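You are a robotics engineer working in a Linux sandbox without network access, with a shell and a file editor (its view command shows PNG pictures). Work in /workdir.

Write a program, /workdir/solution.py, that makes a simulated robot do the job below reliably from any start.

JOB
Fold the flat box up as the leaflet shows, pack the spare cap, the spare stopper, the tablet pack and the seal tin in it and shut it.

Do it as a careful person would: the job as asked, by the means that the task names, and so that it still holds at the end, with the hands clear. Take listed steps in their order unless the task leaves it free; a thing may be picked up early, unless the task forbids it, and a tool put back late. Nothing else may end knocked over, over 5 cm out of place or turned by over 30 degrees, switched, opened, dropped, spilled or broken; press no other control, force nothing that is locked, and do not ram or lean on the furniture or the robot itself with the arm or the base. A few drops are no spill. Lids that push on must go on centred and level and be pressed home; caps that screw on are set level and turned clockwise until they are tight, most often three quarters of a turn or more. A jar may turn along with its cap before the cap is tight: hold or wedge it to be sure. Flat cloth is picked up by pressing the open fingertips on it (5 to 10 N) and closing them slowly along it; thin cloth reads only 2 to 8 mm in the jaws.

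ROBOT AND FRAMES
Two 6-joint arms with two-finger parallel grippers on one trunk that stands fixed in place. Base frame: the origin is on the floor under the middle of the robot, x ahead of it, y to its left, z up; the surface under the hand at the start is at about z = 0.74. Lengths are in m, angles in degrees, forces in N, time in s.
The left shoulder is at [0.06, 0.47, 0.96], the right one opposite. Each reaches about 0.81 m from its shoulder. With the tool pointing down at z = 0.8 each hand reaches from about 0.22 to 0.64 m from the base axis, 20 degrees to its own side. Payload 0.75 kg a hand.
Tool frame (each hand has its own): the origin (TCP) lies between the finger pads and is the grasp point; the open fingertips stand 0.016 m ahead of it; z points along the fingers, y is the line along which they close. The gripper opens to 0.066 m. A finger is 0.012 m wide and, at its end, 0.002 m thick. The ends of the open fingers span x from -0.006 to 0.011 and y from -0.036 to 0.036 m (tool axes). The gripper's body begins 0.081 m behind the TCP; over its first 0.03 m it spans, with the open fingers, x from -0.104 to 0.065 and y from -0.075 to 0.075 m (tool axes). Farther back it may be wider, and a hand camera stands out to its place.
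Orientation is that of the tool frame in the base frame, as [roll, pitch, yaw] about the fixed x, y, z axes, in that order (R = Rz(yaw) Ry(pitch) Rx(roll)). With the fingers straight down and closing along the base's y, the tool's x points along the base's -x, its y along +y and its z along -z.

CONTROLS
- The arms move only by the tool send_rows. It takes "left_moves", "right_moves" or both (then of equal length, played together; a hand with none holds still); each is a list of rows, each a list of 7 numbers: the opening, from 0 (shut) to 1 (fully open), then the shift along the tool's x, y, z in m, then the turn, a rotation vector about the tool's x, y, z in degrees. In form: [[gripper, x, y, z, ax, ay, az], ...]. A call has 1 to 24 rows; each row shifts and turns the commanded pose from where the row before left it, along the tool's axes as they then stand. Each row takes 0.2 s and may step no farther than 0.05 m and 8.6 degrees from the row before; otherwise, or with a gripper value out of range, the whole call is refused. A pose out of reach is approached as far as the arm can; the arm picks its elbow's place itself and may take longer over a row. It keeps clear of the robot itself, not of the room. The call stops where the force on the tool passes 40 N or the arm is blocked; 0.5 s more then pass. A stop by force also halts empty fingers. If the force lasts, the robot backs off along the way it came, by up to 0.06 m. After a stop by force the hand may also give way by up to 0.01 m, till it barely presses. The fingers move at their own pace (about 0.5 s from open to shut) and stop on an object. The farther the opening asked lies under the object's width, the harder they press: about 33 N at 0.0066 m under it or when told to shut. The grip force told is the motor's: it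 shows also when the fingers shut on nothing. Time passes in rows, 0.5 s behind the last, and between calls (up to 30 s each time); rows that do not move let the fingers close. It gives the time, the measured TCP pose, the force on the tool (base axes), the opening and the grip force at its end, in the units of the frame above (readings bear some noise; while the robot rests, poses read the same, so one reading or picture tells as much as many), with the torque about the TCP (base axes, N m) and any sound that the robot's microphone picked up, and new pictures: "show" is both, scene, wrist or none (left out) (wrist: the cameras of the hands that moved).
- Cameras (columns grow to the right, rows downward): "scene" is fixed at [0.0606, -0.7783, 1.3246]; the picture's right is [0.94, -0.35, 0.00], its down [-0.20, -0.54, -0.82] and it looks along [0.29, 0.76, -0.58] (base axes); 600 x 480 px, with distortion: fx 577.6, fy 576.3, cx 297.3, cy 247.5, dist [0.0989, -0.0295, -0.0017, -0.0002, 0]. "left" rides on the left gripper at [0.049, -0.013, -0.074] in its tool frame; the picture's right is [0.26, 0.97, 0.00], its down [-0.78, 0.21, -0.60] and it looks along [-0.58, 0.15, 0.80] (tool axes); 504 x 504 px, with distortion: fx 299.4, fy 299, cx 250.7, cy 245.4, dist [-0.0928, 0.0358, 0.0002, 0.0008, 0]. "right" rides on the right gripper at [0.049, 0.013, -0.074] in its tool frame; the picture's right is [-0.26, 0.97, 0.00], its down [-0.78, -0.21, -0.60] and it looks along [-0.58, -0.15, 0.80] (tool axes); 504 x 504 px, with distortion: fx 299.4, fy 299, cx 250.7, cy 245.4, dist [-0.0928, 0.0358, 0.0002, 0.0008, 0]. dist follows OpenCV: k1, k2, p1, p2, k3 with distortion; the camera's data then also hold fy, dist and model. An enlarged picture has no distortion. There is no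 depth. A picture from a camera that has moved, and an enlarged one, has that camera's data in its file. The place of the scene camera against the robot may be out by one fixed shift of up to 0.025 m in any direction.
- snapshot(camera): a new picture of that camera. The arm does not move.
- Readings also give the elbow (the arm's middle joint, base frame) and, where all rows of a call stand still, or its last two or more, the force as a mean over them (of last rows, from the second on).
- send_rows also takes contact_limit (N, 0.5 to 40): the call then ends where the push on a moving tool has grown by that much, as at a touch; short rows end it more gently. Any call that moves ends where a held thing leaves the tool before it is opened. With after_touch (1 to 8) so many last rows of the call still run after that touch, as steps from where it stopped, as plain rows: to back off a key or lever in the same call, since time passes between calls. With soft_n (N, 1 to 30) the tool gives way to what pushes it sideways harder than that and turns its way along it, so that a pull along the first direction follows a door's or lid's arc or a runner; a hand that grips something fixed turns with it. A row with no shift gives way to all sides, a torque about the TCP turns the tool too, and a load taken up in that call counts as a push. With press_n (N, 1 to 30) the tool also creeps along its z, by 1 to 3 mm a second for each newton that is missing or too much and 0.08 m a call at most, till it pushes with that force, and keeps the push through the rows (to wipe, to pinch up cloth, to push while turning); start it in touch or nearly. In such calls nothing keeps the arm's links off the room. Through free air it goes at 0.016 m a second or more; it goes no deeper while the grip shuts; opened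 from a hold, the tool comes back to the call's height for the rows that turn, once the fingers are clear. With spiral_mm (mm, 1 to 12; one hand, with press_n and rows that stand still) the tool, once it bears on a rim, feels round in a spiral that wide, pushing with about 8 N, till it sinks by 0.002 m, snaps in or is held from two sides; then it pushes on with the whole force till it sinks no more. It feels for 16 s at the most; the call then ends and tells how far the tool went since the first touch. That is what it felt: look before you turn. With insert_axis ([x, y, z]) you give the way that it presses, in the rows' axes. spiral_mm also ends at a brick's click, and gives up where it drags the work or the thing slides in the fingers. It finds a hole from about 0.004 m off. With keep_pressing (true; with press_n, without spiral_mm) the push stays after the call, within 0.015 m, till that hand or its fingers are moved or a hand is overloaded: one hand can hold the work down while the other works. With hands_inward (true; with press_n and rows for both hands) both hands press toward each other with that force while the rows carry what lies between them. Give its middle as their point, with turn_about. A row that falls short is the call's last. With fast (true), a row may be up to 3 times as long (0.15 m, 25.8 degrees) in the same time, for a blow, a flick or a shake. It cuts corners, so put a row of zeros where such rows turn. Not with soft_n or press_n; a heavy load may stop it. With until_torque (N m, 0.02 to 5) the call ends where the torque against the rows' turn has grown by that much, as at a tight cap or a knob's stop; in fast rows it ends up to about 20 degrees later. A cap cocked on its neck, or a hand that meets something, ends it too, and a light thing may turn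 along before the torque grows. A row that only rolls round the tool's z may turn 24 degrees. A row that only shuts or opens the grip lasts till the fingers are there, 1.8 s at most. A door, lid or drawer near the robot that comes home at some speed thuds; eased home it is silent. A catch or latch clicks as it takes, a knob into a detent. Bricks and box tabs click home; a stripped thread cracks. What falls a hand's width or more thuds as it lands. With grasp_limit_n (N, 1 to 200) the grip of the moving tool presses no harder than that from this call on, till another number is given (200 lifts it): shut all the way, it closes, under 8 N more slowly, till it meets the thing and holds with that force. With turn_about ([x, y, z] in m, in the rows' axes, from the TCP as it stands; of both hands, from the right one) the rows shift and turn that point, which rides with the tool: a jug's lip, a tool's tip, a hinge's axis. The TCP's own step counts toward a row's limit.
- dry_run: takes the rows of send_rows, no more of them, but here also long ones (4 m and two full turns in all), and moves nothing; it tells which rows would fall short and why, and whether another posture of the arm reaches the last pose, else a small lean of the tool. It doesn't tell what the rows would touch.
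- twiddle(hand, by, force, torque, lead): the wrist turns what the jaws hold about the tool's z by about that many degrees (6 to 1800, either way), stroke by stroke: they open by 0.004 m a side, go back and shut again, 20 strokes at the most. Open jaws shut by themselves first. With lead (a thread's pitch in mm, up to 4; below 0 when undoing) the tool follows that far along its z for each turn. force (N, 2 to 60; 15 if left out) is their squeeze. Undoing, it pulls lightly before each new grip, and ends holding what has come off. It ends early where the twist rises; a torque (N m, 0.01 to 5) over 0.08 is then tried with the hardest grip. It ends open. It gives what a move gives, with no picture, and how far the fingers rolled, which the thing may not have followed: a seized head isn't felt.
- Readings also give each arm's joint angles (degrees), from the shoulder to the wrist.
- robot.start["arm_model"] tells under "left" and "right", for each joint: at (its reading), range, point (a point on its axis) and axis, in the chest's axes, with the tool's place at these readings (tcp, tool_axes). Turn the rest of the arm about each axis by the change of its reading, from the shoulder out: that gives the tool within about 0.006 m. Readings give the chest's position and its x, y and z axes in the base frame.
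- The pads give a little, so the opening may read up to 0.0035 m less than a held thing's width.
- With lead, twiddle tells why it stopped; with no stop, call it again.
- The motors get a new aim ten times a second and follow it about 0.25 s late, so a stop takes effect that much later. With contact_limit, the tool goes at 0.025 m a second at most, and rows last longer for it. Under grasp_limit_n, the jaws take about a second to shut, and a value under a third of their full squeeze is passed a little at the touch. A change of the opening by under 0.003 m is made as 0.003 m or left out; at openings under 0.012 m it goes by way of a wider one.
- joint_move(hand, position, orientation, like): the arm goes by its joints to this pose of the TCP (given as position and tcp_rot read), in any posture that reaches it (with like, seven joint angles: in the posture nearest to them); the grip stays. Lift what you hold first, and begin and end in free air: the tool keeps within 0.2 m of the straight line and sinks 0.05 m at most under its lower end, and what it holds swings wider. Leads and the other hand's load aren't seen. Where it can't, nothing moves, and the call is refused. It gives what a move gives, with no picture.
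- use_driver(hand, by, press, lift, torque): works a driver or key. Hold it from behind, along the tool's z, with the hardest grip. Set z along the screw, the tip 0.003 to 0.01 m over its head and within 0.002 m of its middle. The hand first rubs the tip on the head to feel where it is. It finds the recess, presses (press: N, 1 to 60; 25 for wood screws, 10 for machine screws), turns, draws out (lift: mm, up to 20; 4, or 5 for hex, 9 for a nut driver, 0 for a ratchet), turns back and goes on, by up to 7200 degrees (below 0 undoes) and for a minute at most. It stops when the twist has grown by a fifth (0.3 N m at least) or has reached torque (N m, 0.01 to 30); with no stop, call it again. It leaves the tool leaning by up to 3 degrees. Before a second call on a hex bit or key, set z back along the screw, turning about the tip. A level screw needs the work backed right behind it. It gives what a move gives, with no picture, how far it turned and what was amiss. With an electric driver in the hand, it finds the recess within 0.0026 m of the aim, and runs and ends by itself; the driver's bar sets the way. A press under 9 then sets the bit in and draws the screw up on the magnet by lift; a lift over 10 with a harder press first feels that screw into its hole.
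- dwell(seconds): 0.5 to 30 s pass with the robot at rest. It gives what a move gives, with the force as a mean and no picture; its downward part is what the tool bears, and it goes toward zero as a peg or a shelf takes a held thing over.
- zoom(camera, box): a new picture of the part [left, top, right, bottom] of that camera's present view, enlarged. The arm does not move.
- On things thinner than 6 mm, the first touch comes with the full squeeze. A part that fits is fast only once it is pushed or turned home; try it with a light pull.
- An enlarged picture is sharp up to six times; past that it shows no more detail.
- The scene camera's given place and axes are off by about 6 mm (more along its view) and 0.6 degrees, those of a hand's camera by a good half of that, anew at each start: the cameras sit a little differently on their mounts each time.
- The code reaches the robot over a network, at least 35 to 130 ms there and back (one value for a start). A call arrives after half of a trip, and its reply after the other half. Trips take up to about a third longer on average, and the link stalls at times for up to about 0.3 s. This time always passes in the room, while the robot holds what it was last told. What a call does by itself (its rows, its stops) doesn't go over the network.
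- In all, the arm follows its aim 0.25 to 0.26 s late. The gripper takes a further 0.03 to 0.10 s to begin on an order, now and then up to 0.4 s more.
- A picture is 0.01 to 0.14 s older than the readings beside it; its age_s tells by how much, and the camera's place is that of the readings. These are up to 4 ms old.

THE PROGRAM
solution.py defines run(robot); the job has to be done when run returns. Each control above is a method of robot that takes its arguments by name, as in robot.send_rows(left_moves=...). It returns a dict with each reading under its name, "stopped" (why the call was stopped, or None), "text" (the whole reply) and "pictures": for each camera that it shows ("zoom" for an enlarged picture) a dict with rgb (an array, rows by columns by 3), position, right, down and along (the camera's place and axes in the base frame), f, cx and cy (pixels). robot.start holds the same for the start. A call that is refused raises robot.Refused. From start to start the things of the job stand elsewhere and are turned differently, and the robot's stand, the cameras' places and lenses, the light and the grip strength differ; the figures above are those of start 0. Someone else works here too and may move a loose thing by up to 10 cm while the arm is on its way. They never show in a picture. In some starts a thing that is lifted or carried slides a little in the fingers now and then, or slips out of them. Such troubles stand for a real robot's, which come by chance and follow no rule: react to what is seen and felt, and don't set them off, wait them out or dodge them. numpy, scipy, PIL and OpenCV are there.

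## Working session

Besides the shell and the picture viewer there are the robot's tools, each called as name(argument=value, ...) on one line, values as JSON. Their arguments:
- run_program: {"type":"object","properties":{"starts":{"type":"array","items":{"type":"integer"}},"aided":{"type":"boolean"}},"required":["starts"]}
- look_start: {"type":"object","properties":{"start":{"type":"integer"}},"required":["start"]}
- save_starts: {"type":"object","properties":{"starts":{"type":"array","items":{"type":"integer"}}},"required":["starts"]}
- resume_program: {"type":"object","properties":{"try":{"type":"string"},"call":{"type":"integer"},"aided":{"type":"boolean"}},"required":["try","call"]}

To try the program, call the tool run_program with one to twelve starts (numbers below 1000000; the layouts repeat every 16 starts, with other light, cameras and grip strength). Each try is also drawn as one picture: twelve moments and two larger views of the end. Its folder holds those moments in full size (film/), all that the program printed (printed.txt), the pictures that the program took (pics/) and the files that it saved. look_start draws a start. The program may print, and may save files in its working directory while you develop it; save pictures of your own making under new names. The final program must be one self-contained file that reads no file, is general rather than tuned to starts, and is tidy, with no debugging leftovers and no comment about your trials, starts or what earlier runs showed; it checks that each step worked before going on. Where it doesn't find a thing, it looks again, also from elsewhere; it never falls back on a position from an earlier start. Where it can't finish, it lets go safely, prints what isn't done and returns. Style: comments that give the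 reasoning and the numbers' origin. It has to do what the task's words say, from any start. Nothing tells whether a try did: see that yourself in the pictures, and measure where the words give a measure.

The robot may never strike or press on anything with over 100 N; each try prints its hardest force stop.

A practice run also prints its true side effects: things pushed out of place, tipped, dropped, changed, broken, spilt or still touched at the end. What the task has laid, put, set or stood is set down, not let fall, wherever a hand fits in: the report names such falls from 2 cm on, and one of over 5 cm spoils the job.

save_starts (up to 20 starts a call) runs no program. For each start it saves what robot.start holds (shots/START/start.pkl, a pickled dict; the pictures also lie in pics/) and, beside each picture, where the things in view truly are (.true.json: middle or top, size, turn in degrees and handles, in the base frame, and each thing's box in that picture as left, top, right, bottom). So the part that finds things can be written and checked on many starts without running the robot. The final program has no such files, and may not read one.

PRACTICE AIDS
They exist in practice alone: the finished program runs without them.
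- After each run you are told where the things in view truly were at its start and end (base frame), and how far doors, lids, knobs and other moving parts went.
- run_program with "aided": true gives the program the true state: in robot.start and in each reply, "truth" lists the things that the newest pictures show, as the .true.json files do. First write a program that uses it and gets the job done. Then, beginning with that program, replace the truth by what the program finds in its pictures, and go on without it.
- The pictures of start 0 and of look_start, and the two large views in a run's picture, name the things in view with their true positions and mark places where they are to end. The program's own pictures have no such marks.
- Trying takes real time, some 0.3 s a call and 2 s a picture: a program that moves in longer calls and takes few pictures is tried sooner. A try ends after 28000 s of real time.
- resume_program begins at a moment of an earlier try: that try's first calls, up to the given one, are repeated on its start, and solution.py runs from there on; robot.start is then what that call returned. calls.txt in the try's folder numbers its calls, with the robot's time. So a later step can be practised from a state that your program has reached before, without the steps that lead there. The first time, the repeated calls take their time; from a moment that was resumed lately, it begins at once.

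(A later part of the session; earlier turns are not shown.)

run_program(starts=[154,155,156,157,158,159,160,161,162,163])

```text
start 154: the program ran to its end; ended at 1708 s after 718 calls; force stops 0; side effects: none; picture: runs/116_start154/film.png
truly, at the start (base frame, m): flat box middle [0.482, 0.004, 0.741], turned 179.0 degrees; spare cap middle [0.469, 0.332, 0.752], turned -46.0 degrees; flat box inside top [0.482, 0.002, 0.743], turned 179.0 degrees; spare stopper middle [0.555, 0.281, 0.753], turned -69.0 degrees; tablet pack middle [0.462, -0.352, 0.75], turned -155.0 degrees; seal tin middle [0.664, -0.297, 0.749], turned -140.0 degrees; flat box right back ear middle [0.367, -0.089, 0.741], turned to 0.0 degrees (shut 90.0, open 0.0); flat box right lid wing middle [0.375, -0.183, 0.741], turned to 0.0 degrees (shut 90.0, open 0.0); flat box right side middle [0.369, 0.006, 0.741], turned to 0.0 degrees (shut 90.0, open 0.0); flat box back wall middle [0.48, -0.092, 0.741], turned to -0.0 degrees (shut 90.0, open 0.0); flat box lid middle [0.478, -0.183, 0.741], turned to 0.0 degrees (shut 90.0, open 0.0); flat box right front ear middle [0.371, 0.104, 0.741], turned to -0.0 degrees (shut 90.0, open 0.0); flat box lid flap middle [0.476, -0.269, 0.741], turned to 0.0 degrees (shut 90.0, open 0.0); flat box front wall middle [0.484, 0.099, 0.741], turned to -0.0 degrees (shut 90.0, open 0.0); flat box wall top middle [0.485, 0.124, 0.741], turned to -0.0 degrees (shut 90.0, open 0.0); flat box inner wall middle [0.485, 0.149, 0.741], turned to 0.0 degrees (shut 90.0, open 0.0)
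truly, at the end (base frame, m): flat box inside top [0.409, 0.047, 0.743], turned -178.0 degrees; flat box wall top middle [0.407, 0.119, 0.785], turned to 88.5 degrees (shut 90.0, open 0.0); flat box front wall middle [0.407, 0.123, 0.763], turned to 89.3 degrees (shut 90.0, open 0.0); flat box inner wall middle [0.407, 0.116, 0.764], turned to 90.6 degrees (shut 90.0, open 0.0); flat box lid flap middle [0.407, 0.111, 0.761], turned to 84.1 degrees (shut 90.0, open 0.0); flat box lid middle [0.409, 0.041, 0.781], turned to 95.4 degrees (shut 90.0, open 0.0); flat box back wall middle [0.411, -0.027, 0.763], turned to 87.3 degrees (shut 90.0, open 0.0); flat box right lid wing middle [0.325, 0.041, 0.765], turned to 99.8 degrees (shut 90.0, open 0.0); flat box right side middle [0.317, 0.046, 0.763], turned to 89.6 degrees (shut 90.0, open 0.0); flat box left side middle [0.5, 0.051, 0.763], turned to 89.6 degrees (shut 90.0, open 0.0)
truly, parts that move: flat box right back ear turns from 90 (shut) to 0 (open) degrees: 0 at the start, -0.3 to 156.2 on the way, 89.4 at the end; flat box right lid wing turns from 90 (shut) to 0 (open) degrees: 0 at the start, 0 to 172 on the way, 99.8 at the end; flat box right side turns from 90 (shut) to 0 (open) degrees: 0 at the start, 0 to 134.2 on the way, 89.6 at the end; flat box back wall turns from 90 (shut) to 0 (open) degrees: -0 at the start, -0.1 to 90.6 on the way, 87.3 at the end; flat box lid turns from 90 (shut) to 0 (open) degrees: 0 at the start, -0.3 to 95.4 on the way, 95.4 at the end; flat box right front ear turns from 90 (shut) to 0 (open) degrees: -0 at the start, -0.3 to 151.3 on the way, 89.5 at the end; flat box lid flap turns from 90 (shut) to 0 (open) degrees: 0 at the start, 0 to 107.8 on the way, 84.1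 at the end; flat box front wall turns from 90 (shut) to 0 (open) degrees: -0 at the start, -0.1 to 90.6 on the way, 89.3 at the end
The box is folded, packed and shut.

start 155: the program ran to its end; ended at 1414 s after 597 calls; force stops 0; side effects: none; picture: runs/116_start155/film.png
truly, at the start (base frame, m): flat box middle [0.335, -0.06, 0.741], turned 144.0 degrees; spare cap middle [0.437, 0.304, 0.752], turned -21.0 degrees; flat box inside top [0.334, -0.061, 0.743], turned 144.0 degrees; spare stopper middle [0.473, 0.177, 0.753], turned 8.0 degrees; tablet pack middle [0.52, -0.399, 0.75], turned 26.0 degrees; seal tin middle [0.303, -0.39, 0.749], turned -85.0 degrees; flat box left back ear middle [0.37, -0.203, 0.741], turned to 0.0 degrees (shut 90.0, open 0.0); flat box left lid wing middle [0.307, -0.273, 0.741], turned to 0.0 degrees (shut 90.0, open 0.0); flat box back wall middle [0.278, -0.137, 0.741], turned to -0.0 degrees (shut 90.0, open 0.0); flat box left side middle [0.426, -0.127, 0.741], turned to 0.0 degrees (shut 90.0, open 0.0); flat box lid middle [0.225, -0.21, 0.741], turned to -0.0 degrees (shut 90.0, open 0.0); flat box lid flap middle [0.174, -0.28, 0.741], turned to 0.0 degrees (shut 90.0, open 0.0); flat box left front ear middle [0.484, -0.047, 0.741], turned to -0.0 degrees (shut 90.0, open 0.0); flat box right back ear middle [0.187, -0.07, 0.741], turned to 0.0 degrees (shut 90.0, open 0.0); flat box right lid wing middle [0.14, -0.152, 0.741], turned to 0.0 degrees (shut 90.0, open 0.0); flat box right front ear middle [0.301, 0.086, 0.741], turned to -0.0 degrees (shut 90.0, open 0.0)
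truly, at the end (base frame, m): flat box inside top [0.391, 0.053, 0.743], turned -179.0 degrees; flat box wall top middle [0.39, 0.126, 0.785], turned to 88.1 degrees (shut 90.0, open 0.0); flat box front wall middle [0.39, 0.129, 0.763], turned to 89.3 degrees (shut 90.0, open 0.0); flat box inner wall middle [0.39, 0.122, 0.764], turned to 91.0 degrees (shut 90.0, open 0.0); flat box lid flap middle [0.39, 0.117, 0.761], turned to 84.1 degrees (shut 90.0, open 0.0); flat box lid middle [0.391, 0.048, 0.781], turned to 95.4 degrees (shut 90.0, open 0.0); flat box back wall middle [0.391, -0.02, 0.763], turned to 87.3 degrees (shut 90.0, open 0.0); flat box right lid wing middle [0.306, 0.049, 0.765], turned to 97.1 degrees (shut 90.0, open 0.0); flat box right side middle [0.299, 0.054, 0.763], turned to 89.7 degrees (shut 90.0, open 0.0); flat box left side middle [0.482, 0.055, 0.763], turned to 89.7 degrees (shut 90.0, open 0.0); box leaflet middle [0.729, -0.023, 0.873], turned -76.0 degrees
truly, parts that move: flat box left back ear turns from 90 (shut) to 0 (open) degrees: 0 at the start, -0.3 to 148.7 on the way, 89.3 at the end; flat box left lid wing turns from 90 (shut) to 0 (open) degrees: 0 at the start, 0 to 172 on the way, 99.9 at the end; flat box back wall turns from 90 (shut) to 0 (open) degrees: -0 at the start, -0.1 to 90.6 on the way, 87.3 at the end; flat box left side turns from 90 (shut) to 0 (open) degrees: 0 at the start, 0 to 134.3 on the way, 89.7 at the end; flat box lid turns from 90 (shut) to 0 (open) degrees: -0 at the start, -0.2 to 95.4 on the way, 95.4 at the end; flat box lid flap turns from 90 (shut) to 0 (open) degrees: 0 at the start, 0 to 106.6 on the way, 84.1 at the end; flat box left front ear turns from 90 (shut) to 0 (open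) degrees: -0 at the start, -0.4 to 145.2 on the way, 89.5 at the end; flat box right back ear turns from 90 (shut) to 0 (open) degrees: 0 at the start, -0.2 to 153.9 on the way, 89.4 at the end
The box is folded, packed and shut.

start 156: the program ran to its end; ended at 1386 s after 587 calls; force stops 0; side effects: none; picture: runs/116_start156/film.png
truly, at the start (base frame, m): flat box middle [0.457, -0.029, 0.741], turned -153.0 degrees; spare cap middle [0.534, 0.375, 0.752], turned -80.0 degrees; flat box inside top [0.458, -0.03, 0.743], turned -153.0 degrees; spare stopper middle [0.29, 0.368, 0.753], turned 57.0 degrees; tablet pack middle [0.464, -0.368, 0.75], turned -80.0 degrees; seal tin middle [0.334, -0.224, 0.749], turned -11.0 degrees; flat box right side middle [0.356, -0.079, 0.741], turned to 0.0 degrees (shut 90.0, open 0.0); flat box right back ear middle [0.399, -0.164, 0.741], turned to 0.0 degrees (shut 90.0, open 0.0); flat box right front ear middle [0.312, 0.008, 0.741], turned to -0.0 degrees (shut 90.0, open 0.0); flat box back wall middle [0.5, -0.114, 0.741], turned to -0.0 degrees (shut 90.0, open 0.0); flat box right lid wing middle [0.45, -0.244, 0.741], turned to 0.0 degrees (shut 90.0, open 0.0); flat box front wall middle [0.414, 0.057, 0.741], turned to -0.0 degrees (shut 90.0, open 0.0); flat box wall top middle [0.403, 0.079, 0.741], turned to -0.0 degrees (shut 90.0, open 0.0); flat box inner wall middle [0.392, 0.101, 0.741], turned to 0.0 degrees (shut 90.0, open 0.0); flat box lid middle [0.541, -0.195, 0.741], turned to 0.0 degrees (shut 90.0, open 0.0); flat box left side middle [0.558, 0.022, 0.741], turned to 0.0 degrees (shut 90.0, open 0.0)
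truly, at the end (base frame, m): flat box middle [0.388, 0.054, 0.741], turned -178.0 degrees; flat box inside top [0.388, 0.052, 0.743], turned -178.0 degrees; flat box wall top middle [0.385, 0.125, 0.785], turned to 86.8 degrees (shut 90.0, open 0.0); flat box front wall middle [0.385, 0.128, 0.763], turned to 89.3 degrees (shut 90.0, open 0.0); flat box inner wall middle [0.386, 0.121, 0.764], turned to 92.2 degrees (shut 90.0, open 0.0); flat box lid flap middle [0.386, 0.117, 0.761], turned to 84.1 degrees (shut 90.0, open 0.0); flat box lid middle [0.388, 0.047, 0.781], turned to 95.4 degrees (shut 90.0, open 0.0); flat box back wall middle [0.391, -0.021, 0.763], turned to 87.3 degrees (shut 90.0, open 0.0); flat box right lid wing middle [0.303, 0.046, 0.765], turned to 96.7 degrees (shut 90.0, open 0.0); flat box right side middle [0.296, 0.051, 0.763], turned to 89.6 degrees (shut 90.0, open 0.0); flat box left side middle [0.48, 0.057, 0.763], turned to 89.6 degrees (shut 90.0, open 0.0)
truly, parts that move: flat box right side turns from 90 (shut) to 0 (open) degrees: 0 at the start, 0 to 134.4 on the way, 89.6 at the end; flat box right back ear turns from 90 (shut) to 0 (open) degrees: 0 at the start, -0.6 to 152.9 on the way, 89.5 at the end; flat box right front ear turns from 90 (shut) to 0 (open) degrees: -0 at the start, -0.6 to 151.8 on the way, 89.5 at the end; flat box back wall turns from 90 (shut) to 0 (open) degrees: -0 at the start, -0.1 to 90.6 on the way, 87.3 at the end; flat box right lid wing turns from 90 (shut) to 0 (open) degrees: 0 at the start, 0 to 167.5 on the way, 96.7 at the end; flat box front wall turns from 90 (shut) to 0 (open) degrees: -0 at the start, -0.1 to 90.7 on the way, 89.3 at the end; flat box wall top turns from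 90 (shut) to 0 (open) degrees: -0 at the start, -0 to 88.8 on the way, 86.8 at the end; flat box inner wall turns from 90 (shut) to 0 (open) degrees: 0 at the start, -0.1 to 110.5 on the way, 92.2 at the end
The box is folded, packed and shut.

start 157: the program ran to its end; ended at 1505 s after 646 calls; force stops 1, the hardest at 40 N; side effects: none; picture: runs/116_start157/film.png
truly, at the start (base frame, m): flat box middle [0.341, 0.115, 0.741], turned -168.0 degrees; spare cap middle [0.33, 0.317, 0.752], turned -31.0 degrees; flat box inside top [0.342, 0.113, 0.743], turned -168.0 degrees; spare stopper middle [0.518, 0.333, 0.753], turned 110.0 degrees; tablet pack middle [0.292, -0.293, 0.75], turned 172.0 degrees; seal tin middle [0.445, -0.245, 0.749], turned -119.0 degrees; flat box left front ear middle [0.432, 0.233, 0.741], turned to -0.0 degrees (shut 90.0, open 0.0); flat box wall top middle [0.317, 0.233, 0.741], turned to -0.0 degrees (shut 90.0, open 0.0); flat box front wall middle [0.322, 0.208, 0.741], turned to -0.0 degrees (shut 90.0, open 0.0); flat box inner wall middle [0.312, 0.257, 0.741], turned to 0.0 degrees (shut 90.0, open 0.0); flat box lid middle [0.379, -0.068, 0.741], turned to 0.0 degrees (shut 90.0, open 0.0); flat box right lid wing middle [0.278, -0.091, 0.741], turned to 0.0 degrees (shut 90.0, open 0.0); flat box back wall middle [0.361, 0.021, 0.741], turned to -0.0 degrees (shut 90.0, open 0.0); flat box lid flap middle [0.396, -0.152, 0.741], turned to 0.0 degrees (shut 90.0, open 0.0); flat box left side middle [0.452, 0.137, 0.741], turned to 0.0 degrees (shut 90.0, open 0.0); flat box right back ear middle [0.25, -0.001, 0.741], turned to 0.0 degrees (shut 90.0, open 0.0)
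truly, at the end (base frame, m): flat box middle [0.403, 0.07, 0.741], turned -176.0 degrees; flat box inside top [0.403, 0.069, 0.743], turned -176.0 degrees; flat box wall top middle [0.399, 0.141, 0.785], turned to 87.6 degrees (shut 90.0, open 0.0); flat box front wall middle [0.398, 0.145, 0.763], turned to 89.3 degrees (shut 90.0, open 0.0); flat box inner wall middle [0.399, 0.137, 0.764], turned to 91.5 degrees (shut 90.0, open 0.0); flat box lid flap middle [0.399, 0.133, 0.761], turned to 84.1 degrees (shut 90.0, open 0.0); flat box lid middle [0.404, 0.063, 0.781], turned to 95.4 degrees (shut 90.0, open 0.0); flat box back wall middle [0.408, -0.005, 0.763], turned to 87.3 degrees (shut 90.0, open 0.0); flat box right lid wing middle [0.319, 0.06, 0.765], turned to 97.7 degrees (shut 90.0, open 0.0); flat box right side middle [0.312, 0.064, 0.763], turned to 89.7 degrees (shut 90.0, open 0.0); flat box left lid wing middle [0.488, 0.071, 0.765], turned to 99.9 degrees (shut 90.0, open 0.0); box leaflet middle [0.643, -0.075, 0.873], turned -82.0 degrees; flat box left side middle [0.495, 0.077, 0.763], turned to 89.7 degrees (shut 90.0, open 0.0)
truly, parts that move: flat box left front ear turns from 90 (shut) to 0 (open) degrees: -0 at the start, -0.1 to 144.4 on the way, 89.5 at the end; flat box wall top turns from 90 (shut) to 0 (open) degrees: -0 at the start, -0 to 89.5 on the way, 87.6 at the end; flat box front wall turns from 90 (shut) to 0 (open) degrees: -0 at the start, -0.1 to 90.7 on the way, 89.3 at the end; flat box inner wall turns from 90 (shut) to 0 (open) degrees: 0 at the start, 0 to 110.9 on the way, 91.5 at the end; flat box lid turns from 90 (shut) to 0 (open) degrees: 0 at the start, -0.3 to 95.4 on the way, 95.4 at the end; flat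 box right lid wing turns from 90 (shut) to 0 (open) degrees: 0 at the start, 0 to 169.1 on the way, 97.7 at the end; flat box back wall turns from 90 (shut) to 0 (open) degrees: -0 at the start, -0.1 to 90.6 on the way, 87.3 at the end; flat box lid flap turns from 90 (shut) to 0 (open) degrees: 0 at the start, 0 to 106.5 on the way, 84.1 at the end
The box is folded, packed and shut.

start 158: the program ran to its end; ended at 1472 s after 613 calls; force stops 0; side effects: none; picture: runs/116_start158/film.png
truly, at the start (base frame, m): flat box middle [0.32, 0.095, 0.741], turned 179.0 degrees; spare cap middle [0.437, 0.374, 0.752], turned -96.0 degrees; flat box inside top [0.32, 0.093, 0.743], turned 179.0 degrees; spare stopper middle [0.349, 0.306, 0.753], turned 18.0 degrees; tablet pack middle [0.481, -0.312, 0.75], turned 36.0 degrees; seal tin middle [0.369, -0.273, 0.749], turned 58.0 degrees; flat box front wall middle [0.322, 0.191, 0.741], turned to -0.0 degrees (shut 90.0, open 0.0); flat box wall top middle [0.322, 0.216, 0.741], turned to -0.0 degrees (shut 90.0, open 0.0); flat box left front ear middle [0.435, 0.191, 0.741], turned to -0.0 degrees (shut 90.0, open 0.0); flat box inner wall middle [0.323, 0.24, 0.741], turned to 0.0 degrees (shut 90.0, open 0.0); flat box lid middle [0.317, -0.091, 0.741], turned to 0.0 degrees (shut 90.0, open 0.0); flat box left side middle [0.433, 0.093, 0.741], turned to 0.0 degrees (shut 90.0, open 0.0); flat box back wall middle [0.319, -0.001, 0.741], turned to -0.0 degrees (shut 90.0, open 0.0); flat box right lid wing middle [0.214, -0.092, 0.741], turned to 0.0 degrees (shut 90.0, open 0.0); flat box right back ear middle [0.206, 0.002, 0.741], turned to 0.0 degrees (shut 90.0, open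 0.0); flat box lid flap middle [0.316, -0.177, 0.741], turned to 0.0 degrees (shut 90.0, open 0.0)
truly, at the end (base frame, m): flat box inside top [0.405, 0.042, 0.743], turned -179.0 degrees; flat box wall top middle [0.403, 0.114, 0.785], turned to 87.1 degrees (shut 90.0, open 0.0); flat box front wall middle [0.403, 0.118, 0.763], turned to 89.3 degrees (shut 90.0, open 0.0); flat box inner wall middle [0.403, 0.111, 0.764], turned to 91.9 degrees (shut 90.0, open 0.0); flat box lid flap middle [0.404, 0.106, 0.761], turned to 84.1 degrees (shut 90.0, open 0.0); flat box lid middle [0.405, 0.036, 0.781], turned to 95.4 degrees (shut 90.0, open 0.0); flat box back wall middle [0.406, -0.032, 0.763], turned to 87.3 degrees (shut 90.0, open 0.0); flat box right lid wing middle [0.32, 0.037, 0.765], turned to 97.3 degrees (shut 90.0, open 0.0); flat box right side middle [0.313, 0.041, 0.763], turned to 89.7 degrees (shut 90.0, open 0.0); flat box left side middle [0.496, 0.045, 0.763], turned to 89.7 degrees (shut 90.0, open 0.0); box leaflet middle [0.738, -0.056, 0.873], turned -83.0 degrees
truly, parts that move: flat box front wall turns from 90 (shut) to 0 (open) degrees: -0 at the start, -0.1 to 90.7 on the way, 89.3 at the end; flat box wall top turns from 90 (shut) to 0 (open) degrees: -0 at the start, -0 to 89 on the way, 87.1 at the end; flat box left front ear turns from 90 (shut) to 0 (open) degrees: -0 at the start, -0.2 to 148.6 on the way, 89.5 at the end; flat box inner wall turns from 90 (shut) to 0 (open) degrees: 0 at the start, 0 to 110.3 on the way, 91.9 at the end; flat box lid turns from 90 (shut) to 0 (open) degrees: 0 at the start, -0.3 to 95.4 on the way, 95.4 at the end; flat box left side turns from 90 (shut) to 0 (open) degrees: 0 at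 the start, 0 to 134.1 on the way, 89.7 at the end; flat box back wall turns from 90 (shut) to 0 (open) degrees: -0 at the start, -0.3 to 90.6 on the way, 87.3 at the end; flat box right lid wing turns from 90 (shut) to 0 (open) degrees: 0 at the start, 0 to 168.3 on the way, 97.3 at the end
The box is folded, packed and shut.

start 159: the program ran to its end; ended at 1483 s after 625 calls; force stops 0; side effects: none; picture: runs/116_start159/film.png
truly, at the start (base frame, m): flat box middle [0.387, 0.037, 0.741], turned 149.0 degrees; spare cap middle [0.317, 0.375, 0.752], turned 177.0 degrees; flat box inside top [0.386, 0.035, 0.743], turned 149.0 degrees; spare stopper middle [0.575, 0.308, 0.753], turned 76.0 degrees; tablet pack middle [0.389, -0.321, 0.75], turned 32.0 degrees; seal tin middle [0.525, -0.23, 0.749], turned 106.0 degrees; flat box lid middle [0.292, -0.124, 0.741], turned to -0.0 degrees (shut 90.0, open 0.0); flat box back wall middle [0.338, -0.046, 0.741], turned to -0.0 degrees (shut 90.0, open 0.0); flat box right lid wing middle [0.202, -0.074, 0.741], turned to 0.0 degrees (shut 90.0, open 0.0); flat box right back ear middle [0.241, 0.012, 0.741], turned to 0.0 degrees (shut 90.0, open 0.0); flat box right front ear middle [0.339, 0.178, 0.741], turned to -0.0 degrees (shut 90.0, open 0.0); flat box right side middle [0.289, 0.094, 0.741], turned to 0.0 degrees (shut 90.0, open 0.0); flat box lid flap middle [0.248, -0.198, 0.741], turned to 0.0 degrees (shut 90.0, open 0.0); flat box left lid wing middle [0.38, -0.179, 0.741], turned to 0.0 degrees (shut 90.0, open 0.0); flat box front wall middle [0.435, 0.119, 0.741], turned to -0.0 degrees (shut 90.0, open 0.0); flat box left back ear middle [0.436, -0.103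, 0.741], turned to 0.0 degrees (shut 90.0, open 0.0)
truly, at the end (base frame, m): flat box inside top [0.406, 0.039, 0.743], turned -178.0 degrees; flat box wall top middle [0.404, 0.112, 0.785], turned to 87.4 degrees (shut 90.0, open 0.0); flat box front wall middle [0.404, 0.115, 0.763], turned to 89.3 degrees (shut 90.0, open 0.0); flat box inner wall middle [0.404, 0.108, 0.764], turned to 91.6 degrees (shut 90.0, open 0.0); flat box lid flap middle [0.404, 0.104, 0.761], turned to 84.1 degrees (shut 90.0, open 0.0); flat box lid middle [0.406, 0.034, 0.781], turned to 95.4 degrees (shut 90.0, open 0.0); flat box back wall middle [0.409, -0.034, 0.763], turned to 87.3 degrees (shut 90.0, open 0.0); flat box right lid wing middle [0.322, 0.033, 0.765], turned to 99.4 degrees (shut 90.0, open 0.0); flat box right side middle [0.315, 0.038, 0.763], turned to 89.6 degrees (shut 90.0, open 0.0); flat box left side middle [0.498, 0.044, 0.763], turned to 89.6 degrees (shut 90.0, open 0.0)
truly, parts that move: flat box lid turns from 90 (shut) to 0 (open) degrees: -0 at the start, -0.1 to 95.4 on the way, 95.4 at the end; flat box back wall turns from 90 (shut) to 0 (open) degrees: -0 at the start, -0.1 to 90.6 on the way, 87.3 at the end; flat box right lid wing turns from 90 (shut) to 0 (open) degrees: 0 at the start, 0 to 172 on the way, 99.4 at the end; flat box right back ear turns from 90 (shut) to 0 (open) degrees: 0 at the start, 0 to 151.6 on the way, 89.4 at the end; flat box right front ear turns from 90 (shut) to 0 (open) degrees: -0 at the start, -0.2 to 152.3 on the way, 89.5 at the end; flat box right side turns from 90 (shut) to 0 (open) degrees: 0 at the start, 0 to 134.1 on the way, 89.6 at the end; flat box lid flap turns from 90 (shut) to 0 (open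) degrees: 0 at the start, 0 to 104.2 on the way, 84.1 at the end; flat box left lid wing turns from 90 (shut) to 0 (open) degrees: 0 at the start, 0 to 172 on the way, 100 at the end
The box is folded, packed and shut.

start 160: the program ran to its end; ended at 1351 s after 572 calls; force stops 0; side effects: none; picture: runs/116_start160/film.png
truly, at the start (base frame, m): flat box middle [0.297, 0.01, 0.741], turned 176.0 degrees; spare cap middle [0.323, 0.334, 0.752], turned 43.0 degrees; flat box inside top [0.297, 0.009, 0.743], turned 176.0 degrees; spare stopper middle [0.47, 0.203, 0.753], turned -140.0 degrees; tablet pack middle [0.314, -0.411, 0.75], turned -31.0 degrees; seal tin middle [0.435, -0.381, 0.749], turned 35.0 degrees; flat box front wall middle [0.304, 0.106, 0.741], turned to -0.0 degrees (shut 90.0, open 0.0); flat box wall top middle [0.305, 0.131, 0.741], turned to -0.0 degrees (shut 90.0, open 0.0); flat box inner wall middle [0.307, 0.155, 0.741], turned to 0.0 degrees (shut 90.0, open 0.0); flat box left front ear middle [0.416, 0.101, 0.741], turned to -0.0 degrees (shut 90.0, open 0.0); flat box left lid wing middle [0.388, -0.185, 0.741], turned to 0.0 degrees (shut 90.0, open 0.0); flat box left side middle [0.41, 0.003, 0.741], turned to 0.0 degrees (shut 90.0, open 0.0); flat box lid middle [0.285, -0.176, 0.741], turned to 0.0 degrees (shut 90.0, open 0.0); flat box lid flap middle [0.28, -0.261, 0.741], turned to 0.0 degrees (shut 90.0, open 0.0); flat box right front ear middle [0.191, 0.115, 0.741], turned to -0.0 degrees (shut 90.0, open 0.0); box leaflet middle [0.604, -0.182, 0.873], turned -89.0 degrees
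truly, at the end (base frame, m): flat box inside top [0.405, 0.044, 0.743], turned 179.0 degrees; flat box wall top middle [0.406, 0.117, 0.785], turned to 87.9 degrees (shut 90.0, open 0.0); flat box front wall middle [0.406, 0.12, 0.763], turned to 89.3 degrees (shut 90.0, open 0.0); flat box inner wall middle [0.406, 0.113, 0.764], turned to 91.1 degrees (shut 90.0, open 0.0); flat box lid flap middle [0.406, 0.108, 0.761], turned to 84.1 degrees (shut 90.0, open 0.0); box leaflet middle [0.604, -0.182, 0.873], turned -89.0 degrees; flat box lid middle [0.405, 0.039, 0.781], turned to 95.4 degrees (shut 90.0, open 0.0); flat box back wall middle [0.404, -0.029, 0.763], turned to 87.3 degrees (shut 90.0, open 0.0); flat box right lid wing middle [0.32, 0.042, 0.765], turned to 97.8 degrees (shut 90.0, open 0.0); flat box right side middle [0.313, 0.047, 0.763], turned to 89.6 degrees (shut 90.0, open 0.0); flat box left side middle [0.497, 0.045, 0.763], turned to 89.6 degrees (shut 90.0, open 0.0)
truly, parts that move: flat box front wall turns from 90 (shut) to 0 (open) degrees: -0 at the start, -0.1 to 90.7 on the way, 89.3 at the end; flat box wall top turns from 90 (shut) to 0 (open) degrees: -0 at the start, -0 to 89.7 on the way, 87.9 at the end; flat box inner wall turns from 90 (shut) to 0 (open) degrees: 0 at the start, 0 to 110.5 on the way, 91.1 at the end; flat box left front ear turns from 90 (shut) to 0 (open) degrees: -0 at the start, -0.7 to 146 on the way, 89.5 at the end; flat box left lid wing turns from 90 (shut) to 0 (open) degrees: 0 at the start, 0 to 172 on the way, 99.8 at the end; flat box left side turns from 90 (shut) to 0 (open) degrees: 0 at the start, 0 to 134.4 on the way, 89.6 at the end; flat box lid turns from 90 (shut) to 0 (open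) degrees: 0 at the start, -0.4 to 95.4 on the way, 95.4 at the end; flat box lid flap turns from 90 (shut) to 0 (open) degrees: 0 at the start, 0 to 107.1 on the way, 84.1 at the end
The box is folded, packed and shut.

start 161: the program ran to its end; ended at 1395 s after 574 calls; force stops 0; side effects: none; picture: runs/116_start161/film.png
truly, at the start (base frame, m): flat box middle [0.41, 0.183, 0.741], turned 176.0 degrees; spare cap middle [0.572, 0.425, 0.752], turned 29.0 degrees; flat box inside top [0.409, 0.182, 0.743], turned 176.0 degrees; spare stopper middle [0.286, 0.437, 0.753], turned -102.0 degrees; tablet pack middle [0.328, -0.292, 0.75], turned 127.0 degrees; seal tin middle [0.43, -0.199, 0.749], turned -83.0 degrees; flat box lid middle [0.395, -0.002, 0.741], turned to 0.0 degrees (shut 90.0, open 0.0); flat box right lid wing middle [0.292, 0.003, 0.741], turned to 0.0 degrees (shut 90.0, open 0.0); flat box lid flap middle [0.388, -0.088, 0.741], turned to 0.0 degrees (shut 90.0, open 0.0); flat box inner wall middle [0.421, 0.328, 0.741], turned to 0.0 degrees (shut 90.0, open 0.0); flat box wall top middle [0.419, 0.304, 0.741], turned to -0.0 degrees (shut 90.0, open 0.0); flat box back wall middle [0.402, 0.088, 0.741], turned to -0.0 degrees (shut 90.0, open 0.0); flat box front wall middle [0.417, 0.279, 0.741], turned to -0.0 degrees (shut 90.0, open 0.0); flat box right back ear middle [0.29, 0.097, 0.741], turned to 0.0 degrees (shut 90.0, open 0.0); flat box left lid wing middle [0.498, -0.013, 0.741], turned to 0.0 degrees (shut 90.0, open 0.0); flat box right front ear middle [0.305, 0.29, 0.741], turned to -0.0 degrees (shut 90.0, open 0.0)
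truly, at the end (base frame, m): flat box middle [0.394, 0.048, 0.741], turned -178.0 degrees; flat box inside top [0.395, 0.046, 0.743], turned -178.0 degrees; flat box wall top middle [0.392, 0.119, 0.785], turned to 87.2 degrees (shut 90.0, open 0.0); flat box front wall middle [0.391, 0.122, 0.763], turned to 89.3 degrees (shut 90.0, open 0.0); flat box inner wall middle [0.392, 0.115, 0.764], turned to 91.9 degrees (shut 90.0, open 0.0); flat box lid flap middle [0.392, 0.11, 0.761], turned to 84.1 degrees (shut 90.0, open 0.0); flat box lid middle [0.395, 0.041, 0.781], turned to 95.4 degrees (shut 90.0, open 0.0); flat box back wall middle [0.397, -0.027, 0.763], turned to 87.3 degrees (shut 90.0, open 0.0); flat box right side middle [0.303, 0.044, 0.763], turned to 89.7 degrees (shut 90.0, open 0.0); flat box left side middle [0.486, 0.052, 0.763], turned to 89.7 degrees (shut 90.0, open 0.0)
truly, parts that move: flat box lid turns from 90 (shut) to 0 (open) degrees: 0 at the start, -0.3 to 95.4 on the way, 95.4 at the end; flat box right lid wing turns from 90 (shut) to 0 (open) degrees: 0 at the start, 0 to 171.1 on the way, 98.8 at the end; flat box lid flap turns from 90 (shut) to 0 (open) degrees: 0 at the start, 0 to 105.8 on the way, 84.1 at the end; flat box inner wall turns from 90 (shut) to 0 (open) degrees: 0 at the start, 0 to 110.6 on the way, 91.9 at the end; flat box wall top turns from 90 (shut) to 0 (open) degrees: -0 at the start, -0 to 89.2 on the way, 87.2 at the end; flat box back wall turns from 90 (shut) to 0 (open) degrees: -0 at the start, -0.2 to 90.6 on the way, 87.3 at the end; flat box front wall turns from 90 (shut) to 0 (open) degrees: -0 at the start, -0.1 to 90.7 on the way, 89.3 at the end; flat box right back ear turns from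 90 (shut) to 0 (open) degrees: 0 at the start, -0.1 to 156.5 on the way, 89.5 at the end
The box is folded, packed and shut.

start 162: the program ran to its end; ended at 1483 s after 638 calls; force stops 2, the hardest at 40 N; side effects: none; picture: runs/116_start162/film.png
truly, at the start (base frame, m): flat box middle [0.455, 0.042, 0.741], turned -169.0 degrees; spare cap middle [0.489, 0.28, 0.752], turned -178.0 degrees; flat box inside top [0.455, 0.04, 0.743], turned -169.0 degrees; spare stopper middle [0.581, 0.38, 0.753], turned -18.0 degrees; tablet pack middle [0.332, -0.269, 0.75], turned 61.0 degrees; seal tin middle [0.508, -0.318, 0.749], turned -157.0 degrees; flat box right lid wing middle [0.391, -0.164, 0.741], turned to 0.0 degrees (shut 90.0, open 0.0); flat box right back ear middle [0.363, -0.074, 0.741], turned to 0.0 degrees (shut 90.0, open 0.0); flat box inner wall middle [0.426, 0.184, 0.741], turned to 0.0 degrees (shut 90.0, open 0.0); flat box wall top middle [0.431, 0.16, 0.741], turned to -0.0 degrees (shut 90.0, open 0.0); flat box lid middle [0.491, -0.141, 0.741], turned to 0.0 degrees (shut 90.0, open 0.0); flat box right front ear middle [0.324, 0.116, 0.741], turned to -0.0 degrees (shut 90.0, open 0.0); flat box front wall middle [0.436, 0.136, 0.741], turned to -0.0 degrees (shut 90.0, open 0.0); flat box back wall middle [0.473, -0.052, 0.741], turned to -0.0 degrees (shut 90.0, open 0.0); flat box lid flap middle [0.508, -0.225, 0.741], turned to 0.0 degrees (shut 90.0, open 0.0); flat box right side middle [0.344, 0.02, 0.741], turned to 0.0 degrees (shut 90.0, open 0.0)
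truly, at the end (base frame, m): flat box inside top [0.396, 0.048, 0.743], turned -177.0 degrees; flat box wall top middle [0.393, 0.121, 0.785], turned to 87.7 degrees (shut 90.0, open 0.0); flat box front wall middle [0.393, 0.124, 0.763], turned to 89.3 degrees (shut 90.0, open 0.0); flat box inner wall middle [0.393, 0.117, 0.764], turned to 91.4 degrees (shut 90.0, open 0.0); flat box lid flap middle [0.393, 0.112, 0.761], turned to 84.1 degrees (shut 90.0, open 0.0); flat box lid middle [0.397, 0.043, 0.781], turned to 95.4 degrees (shut 90.0, open 0.0); flat box back wall middle [0.4, -0.025, 0.763], turned to 87.3 degrees (shut 90.0, open 0.0); flat box right lid wing middle [0.312, 0.041, 0.765], turned to 97.7 degrees (shut 90.0, open 0.0); flat box right side middle [0.305, 0.045, 0.763], turned to 89.6 degrees (shut 90.0, open 0.0); flat box left side middle [0.488, 0.054, 0.763], turned to 89.6 degrees (shut 90.0, open 0.0)
truly, parts that move: flat box right lid wing turns from 90 (shut) to 0 (open) degrees: 0 at the start, 0 to 169.4 on the way, 97.7 at the end; flat box right back ear turns from 90 (shut) to 0 (open) degrees: 0 at the start, 0 to 153.4 on the way, 89.4 at the end; flat box inner wall turns from 90 (shut) to 0 (open) degrees: 0 at the start, 0 to 110.2 on the way, 91.4 at the end; flat box wall top turns from 90 (shut) to 0 (open) degrees: -0 at the start, -0 to 89.6 on the way, 87.7 at the end; flat box lid turns from 90 (shut) to 0 (open) degrees: 0 at the start, -0.2 to 95.4 on the way, 95.4 at the end; flat box right front ear turns from 90 (shut) to 0 (open) degrees: -0 at the start, -0.1 to 150.2 on the way, 89.5 at the end; flat box front wall turns from 90 (shut) to 0 (open) degrees: -0 at the start, -0.1 to 90.7 on the way,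 89.3 at the end; flat box back wall turns from 90 (shut) to 0 (open) degrees: -0 at the start, -0.3 to 90.6 on the way, 87.3 at the end
The box is folded, packed and shut.

start 163: the program ran to its end; ended at 1484 s after 627 calls; force stops 0; side effects: none; picture: runs/116_start163/film.png
truly, at the start (base frame, m): flat box middle [0.422, -0.094, 0.741], turned 165.0 degrees; spare cap middle [0.324, 0.174, 0.752], turned -91.0 degrees; flat box inside top [0.421, -0.095, 0.743], turned 165.0 degrees; spare stopper middle [0.487, 0.231, 0.753], turned -48.0 degrees; tablet pack middle [0.417, -0.468, 0.75], turned -54.0 degrees; seal tin middle [0.646, -0.362, 0.749], turned -36.0 degrees; flat box right front ear middle [0.337, 0.03, 0.741], turned to -0.0 degrees (shut 90.0, open 0.0); flat box wall top middle [0.453, 0.023, 0.741], turned to -0.0 degrees (shut 90.0, open 0.0); flat box inner wall middle [0.459, 0.047, 0.741], turned to 0.0 degrees (shut 90.0, open 0.0); flat box front wall middle [0.446, -0.001, 0.741], turned to -0.0 degrees (shut 90.0, open 0.0); flat box right side middle [0.312, -0.065, 0.741], turned to 0.0 degrees (shut 90.0, open 0.0); flat box lid middle [0.374, -0.274, 0.741], turned to -0.0 degrees (shut 90.0, open 0.0); flat box left lid wing middle [0.473, -0.303, 0.741], turned to 0.0 degrees (shut 90.0, open 0.0); flat box lid flap middle [0.352, -0.357, 0.741], turned to 0.0 degrees (shut 90.0, open 0.0); flat box back wall middle [0.397, -0.186, 0.741], turned to -0.0 degrees (shut 90.0, open 0.0); flat box left back ear middle [0.507, -0.214, 0.741], turned to 0.0 degrees (shut 90.0, open 0.0)
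truly, at the end (base frame, m): flat box inside top [0.413, 0.041, 0.743], turned -179.0 degrees; flat box wall top middle [0.412, 0.114, 0.785], turned to 87.2 degrees (shut 90.0, open 0.0); flat box front wall middle [0.412, 0.117, 0.763], turned to 89.3 degrees (shut 90.0, open 0.0); flat box inner wall middle [0.412, 0.11, 0.764], turned to 91.8 degrees (shut 90.0, open 0.0); flat box lid flap middle [0.412, 0.105, 0.761], turned to 84.1 degrees (shut 90.0, open 0.0); flat box lid middle [0.413, 0.036, 0.781], turned to 95.4 degrees (shut 90.0, open 0.0); flat box back wall middle [0.414, -0.032, 0.763], turned to 87.3 degrees (shut 90.0, open 0.0); flat box right lid wing middle [0.328, 0.037, 0.765], turned to 97.1 degrees (shut 90.0, open 0.0); flat box right side middle [0.321, 0.042, 0.763], turned to 89.6 degrees (shut 90.0, open 0.0); flat box left side middle [0.505, 0.044, 0.763], turned to 89.6 degrees (shut 90.0, open 0.0)
truly, parts that move: flat box right front ear turns from 90 (shut) to 0 (open) degrees: -0 at the start, -0.2 to 152.2 on the way, 89.5 at the end; flat box wall top turns from 90 (shut) to 0 (open) degrees: -0 at the start, -0 to 89.1 on the way, 87.2 at the end; flat box inner wall turns from 90 (shut) to 0 (open) degrees: 0 at the start, 0 to 110.5 on the way, 91.8 at the end; flat box front wall turns from 90 (shut) to 0 (open) degrees: -0 at the start, -0.1 to 90.7 on the way, 89.3 at the end; flat box right side turns from 90 (shut) to 0 (open) degrees: 0 at the start, 0 to 133.9 on the way, 89.6 at the end; flat box lid turns from 90 (shut) to 0 (open) degrees: -0 at the start, -0.3 to 95.4 on the way, 95.4 at the end; flat box left lid wing turns from 90 (shut) to 0 (open) degrees: 0 at the start, 0 to 172 on the way, 99.9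 at the end; flat box lid flap turns from 90 (shut) to 0 (open) degrees: 0 at the start, 0 to 106.9 on the way, 84.1 at the end
The box is folded, packed and shut.
```

```bash
cd /workdir; python3 dev/inside.py 116; cat dev/stops.py; python3 dev/stops.py 116_start157 116_start162 116_start154; cat dev/dur.py
```

```text
"""stops.py run...: signature of a final run: durations between pictures, to spot a let_go"""
import sys,glob,os
for run in sys.argv[1:]:
    d=glob.glob(f'/workdir/runs/{run}')[0]
    calls=[l.split() for l in open(d+'/calls.txt') if l[0].isdigit()]
    t=[float(c[1]) for c in calls]; n=[int(c[0]) for c in calls]
    pics=sorted(os.listdir(d+'/pics'))
    print(run,len(calls),pics[:3],len(pics))
    dw=[n[i] for i,c in enumerate(calls) if c[3]=='dwell']
    print(' dwells',dw, 'gaps',[b-a for a,b in zip(dw,dw[1:])])
116_start157 646 ['000_left.json', '000_left.png', '000_right.json'] 228
 dwells [147, 212, 243, 259, 275, 290, 325, 344, 421, 468, 500, 516, 531, 639, 642] gaps [65, 31, 16, 16, 15, 35, 19, 77, 47, 32, 16, 15, 108, 3]
116_start162 638 ['000_left.json', '000_left.png', '000_right.json'] 224
 dwells [161, 215, 251, 267, 283, 298, 329, 348, 398, 450, 482, 510, 525, 631, 634] gaps [54, 36, 16, 16, 15, 31, 19, 50, 52, 32, 28, 15, 106, 3]
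116_start154 718 ['000_left.json', '000_left.png', '000_right.json'] 258
 dwells [185, 245, 292, 321, 337, 365, 396, 415, 466, 510, 542, 573, 588, 711, 714] gaps [60, 47, 29, 16, 28, 31, 19, 51, 44, 32, 31, 15, 123, 3]
"""dur.py run first last: durations of calls (P = a picture was taken, D = dwell)"""
import sys,glob,os,json
d=glob.glob(f'/workdir/runs/{sys.argv[1]}')[0]
calls=[l.split() for l in open(d+'/calls.txt') if l[0].isdigit()]
t=[0]+[float(c[1]) for c in calls]
print(sys.argv[1],' '.join((f'[{i}]' if i%10==0 else '')+f"{t[i]-t[i-1]:.1f}{'D' if calls[i-1][3]=='dwell' else ''}" for i in range(int(sys.argv[2]),int(sys.argv[3])+1)))
```

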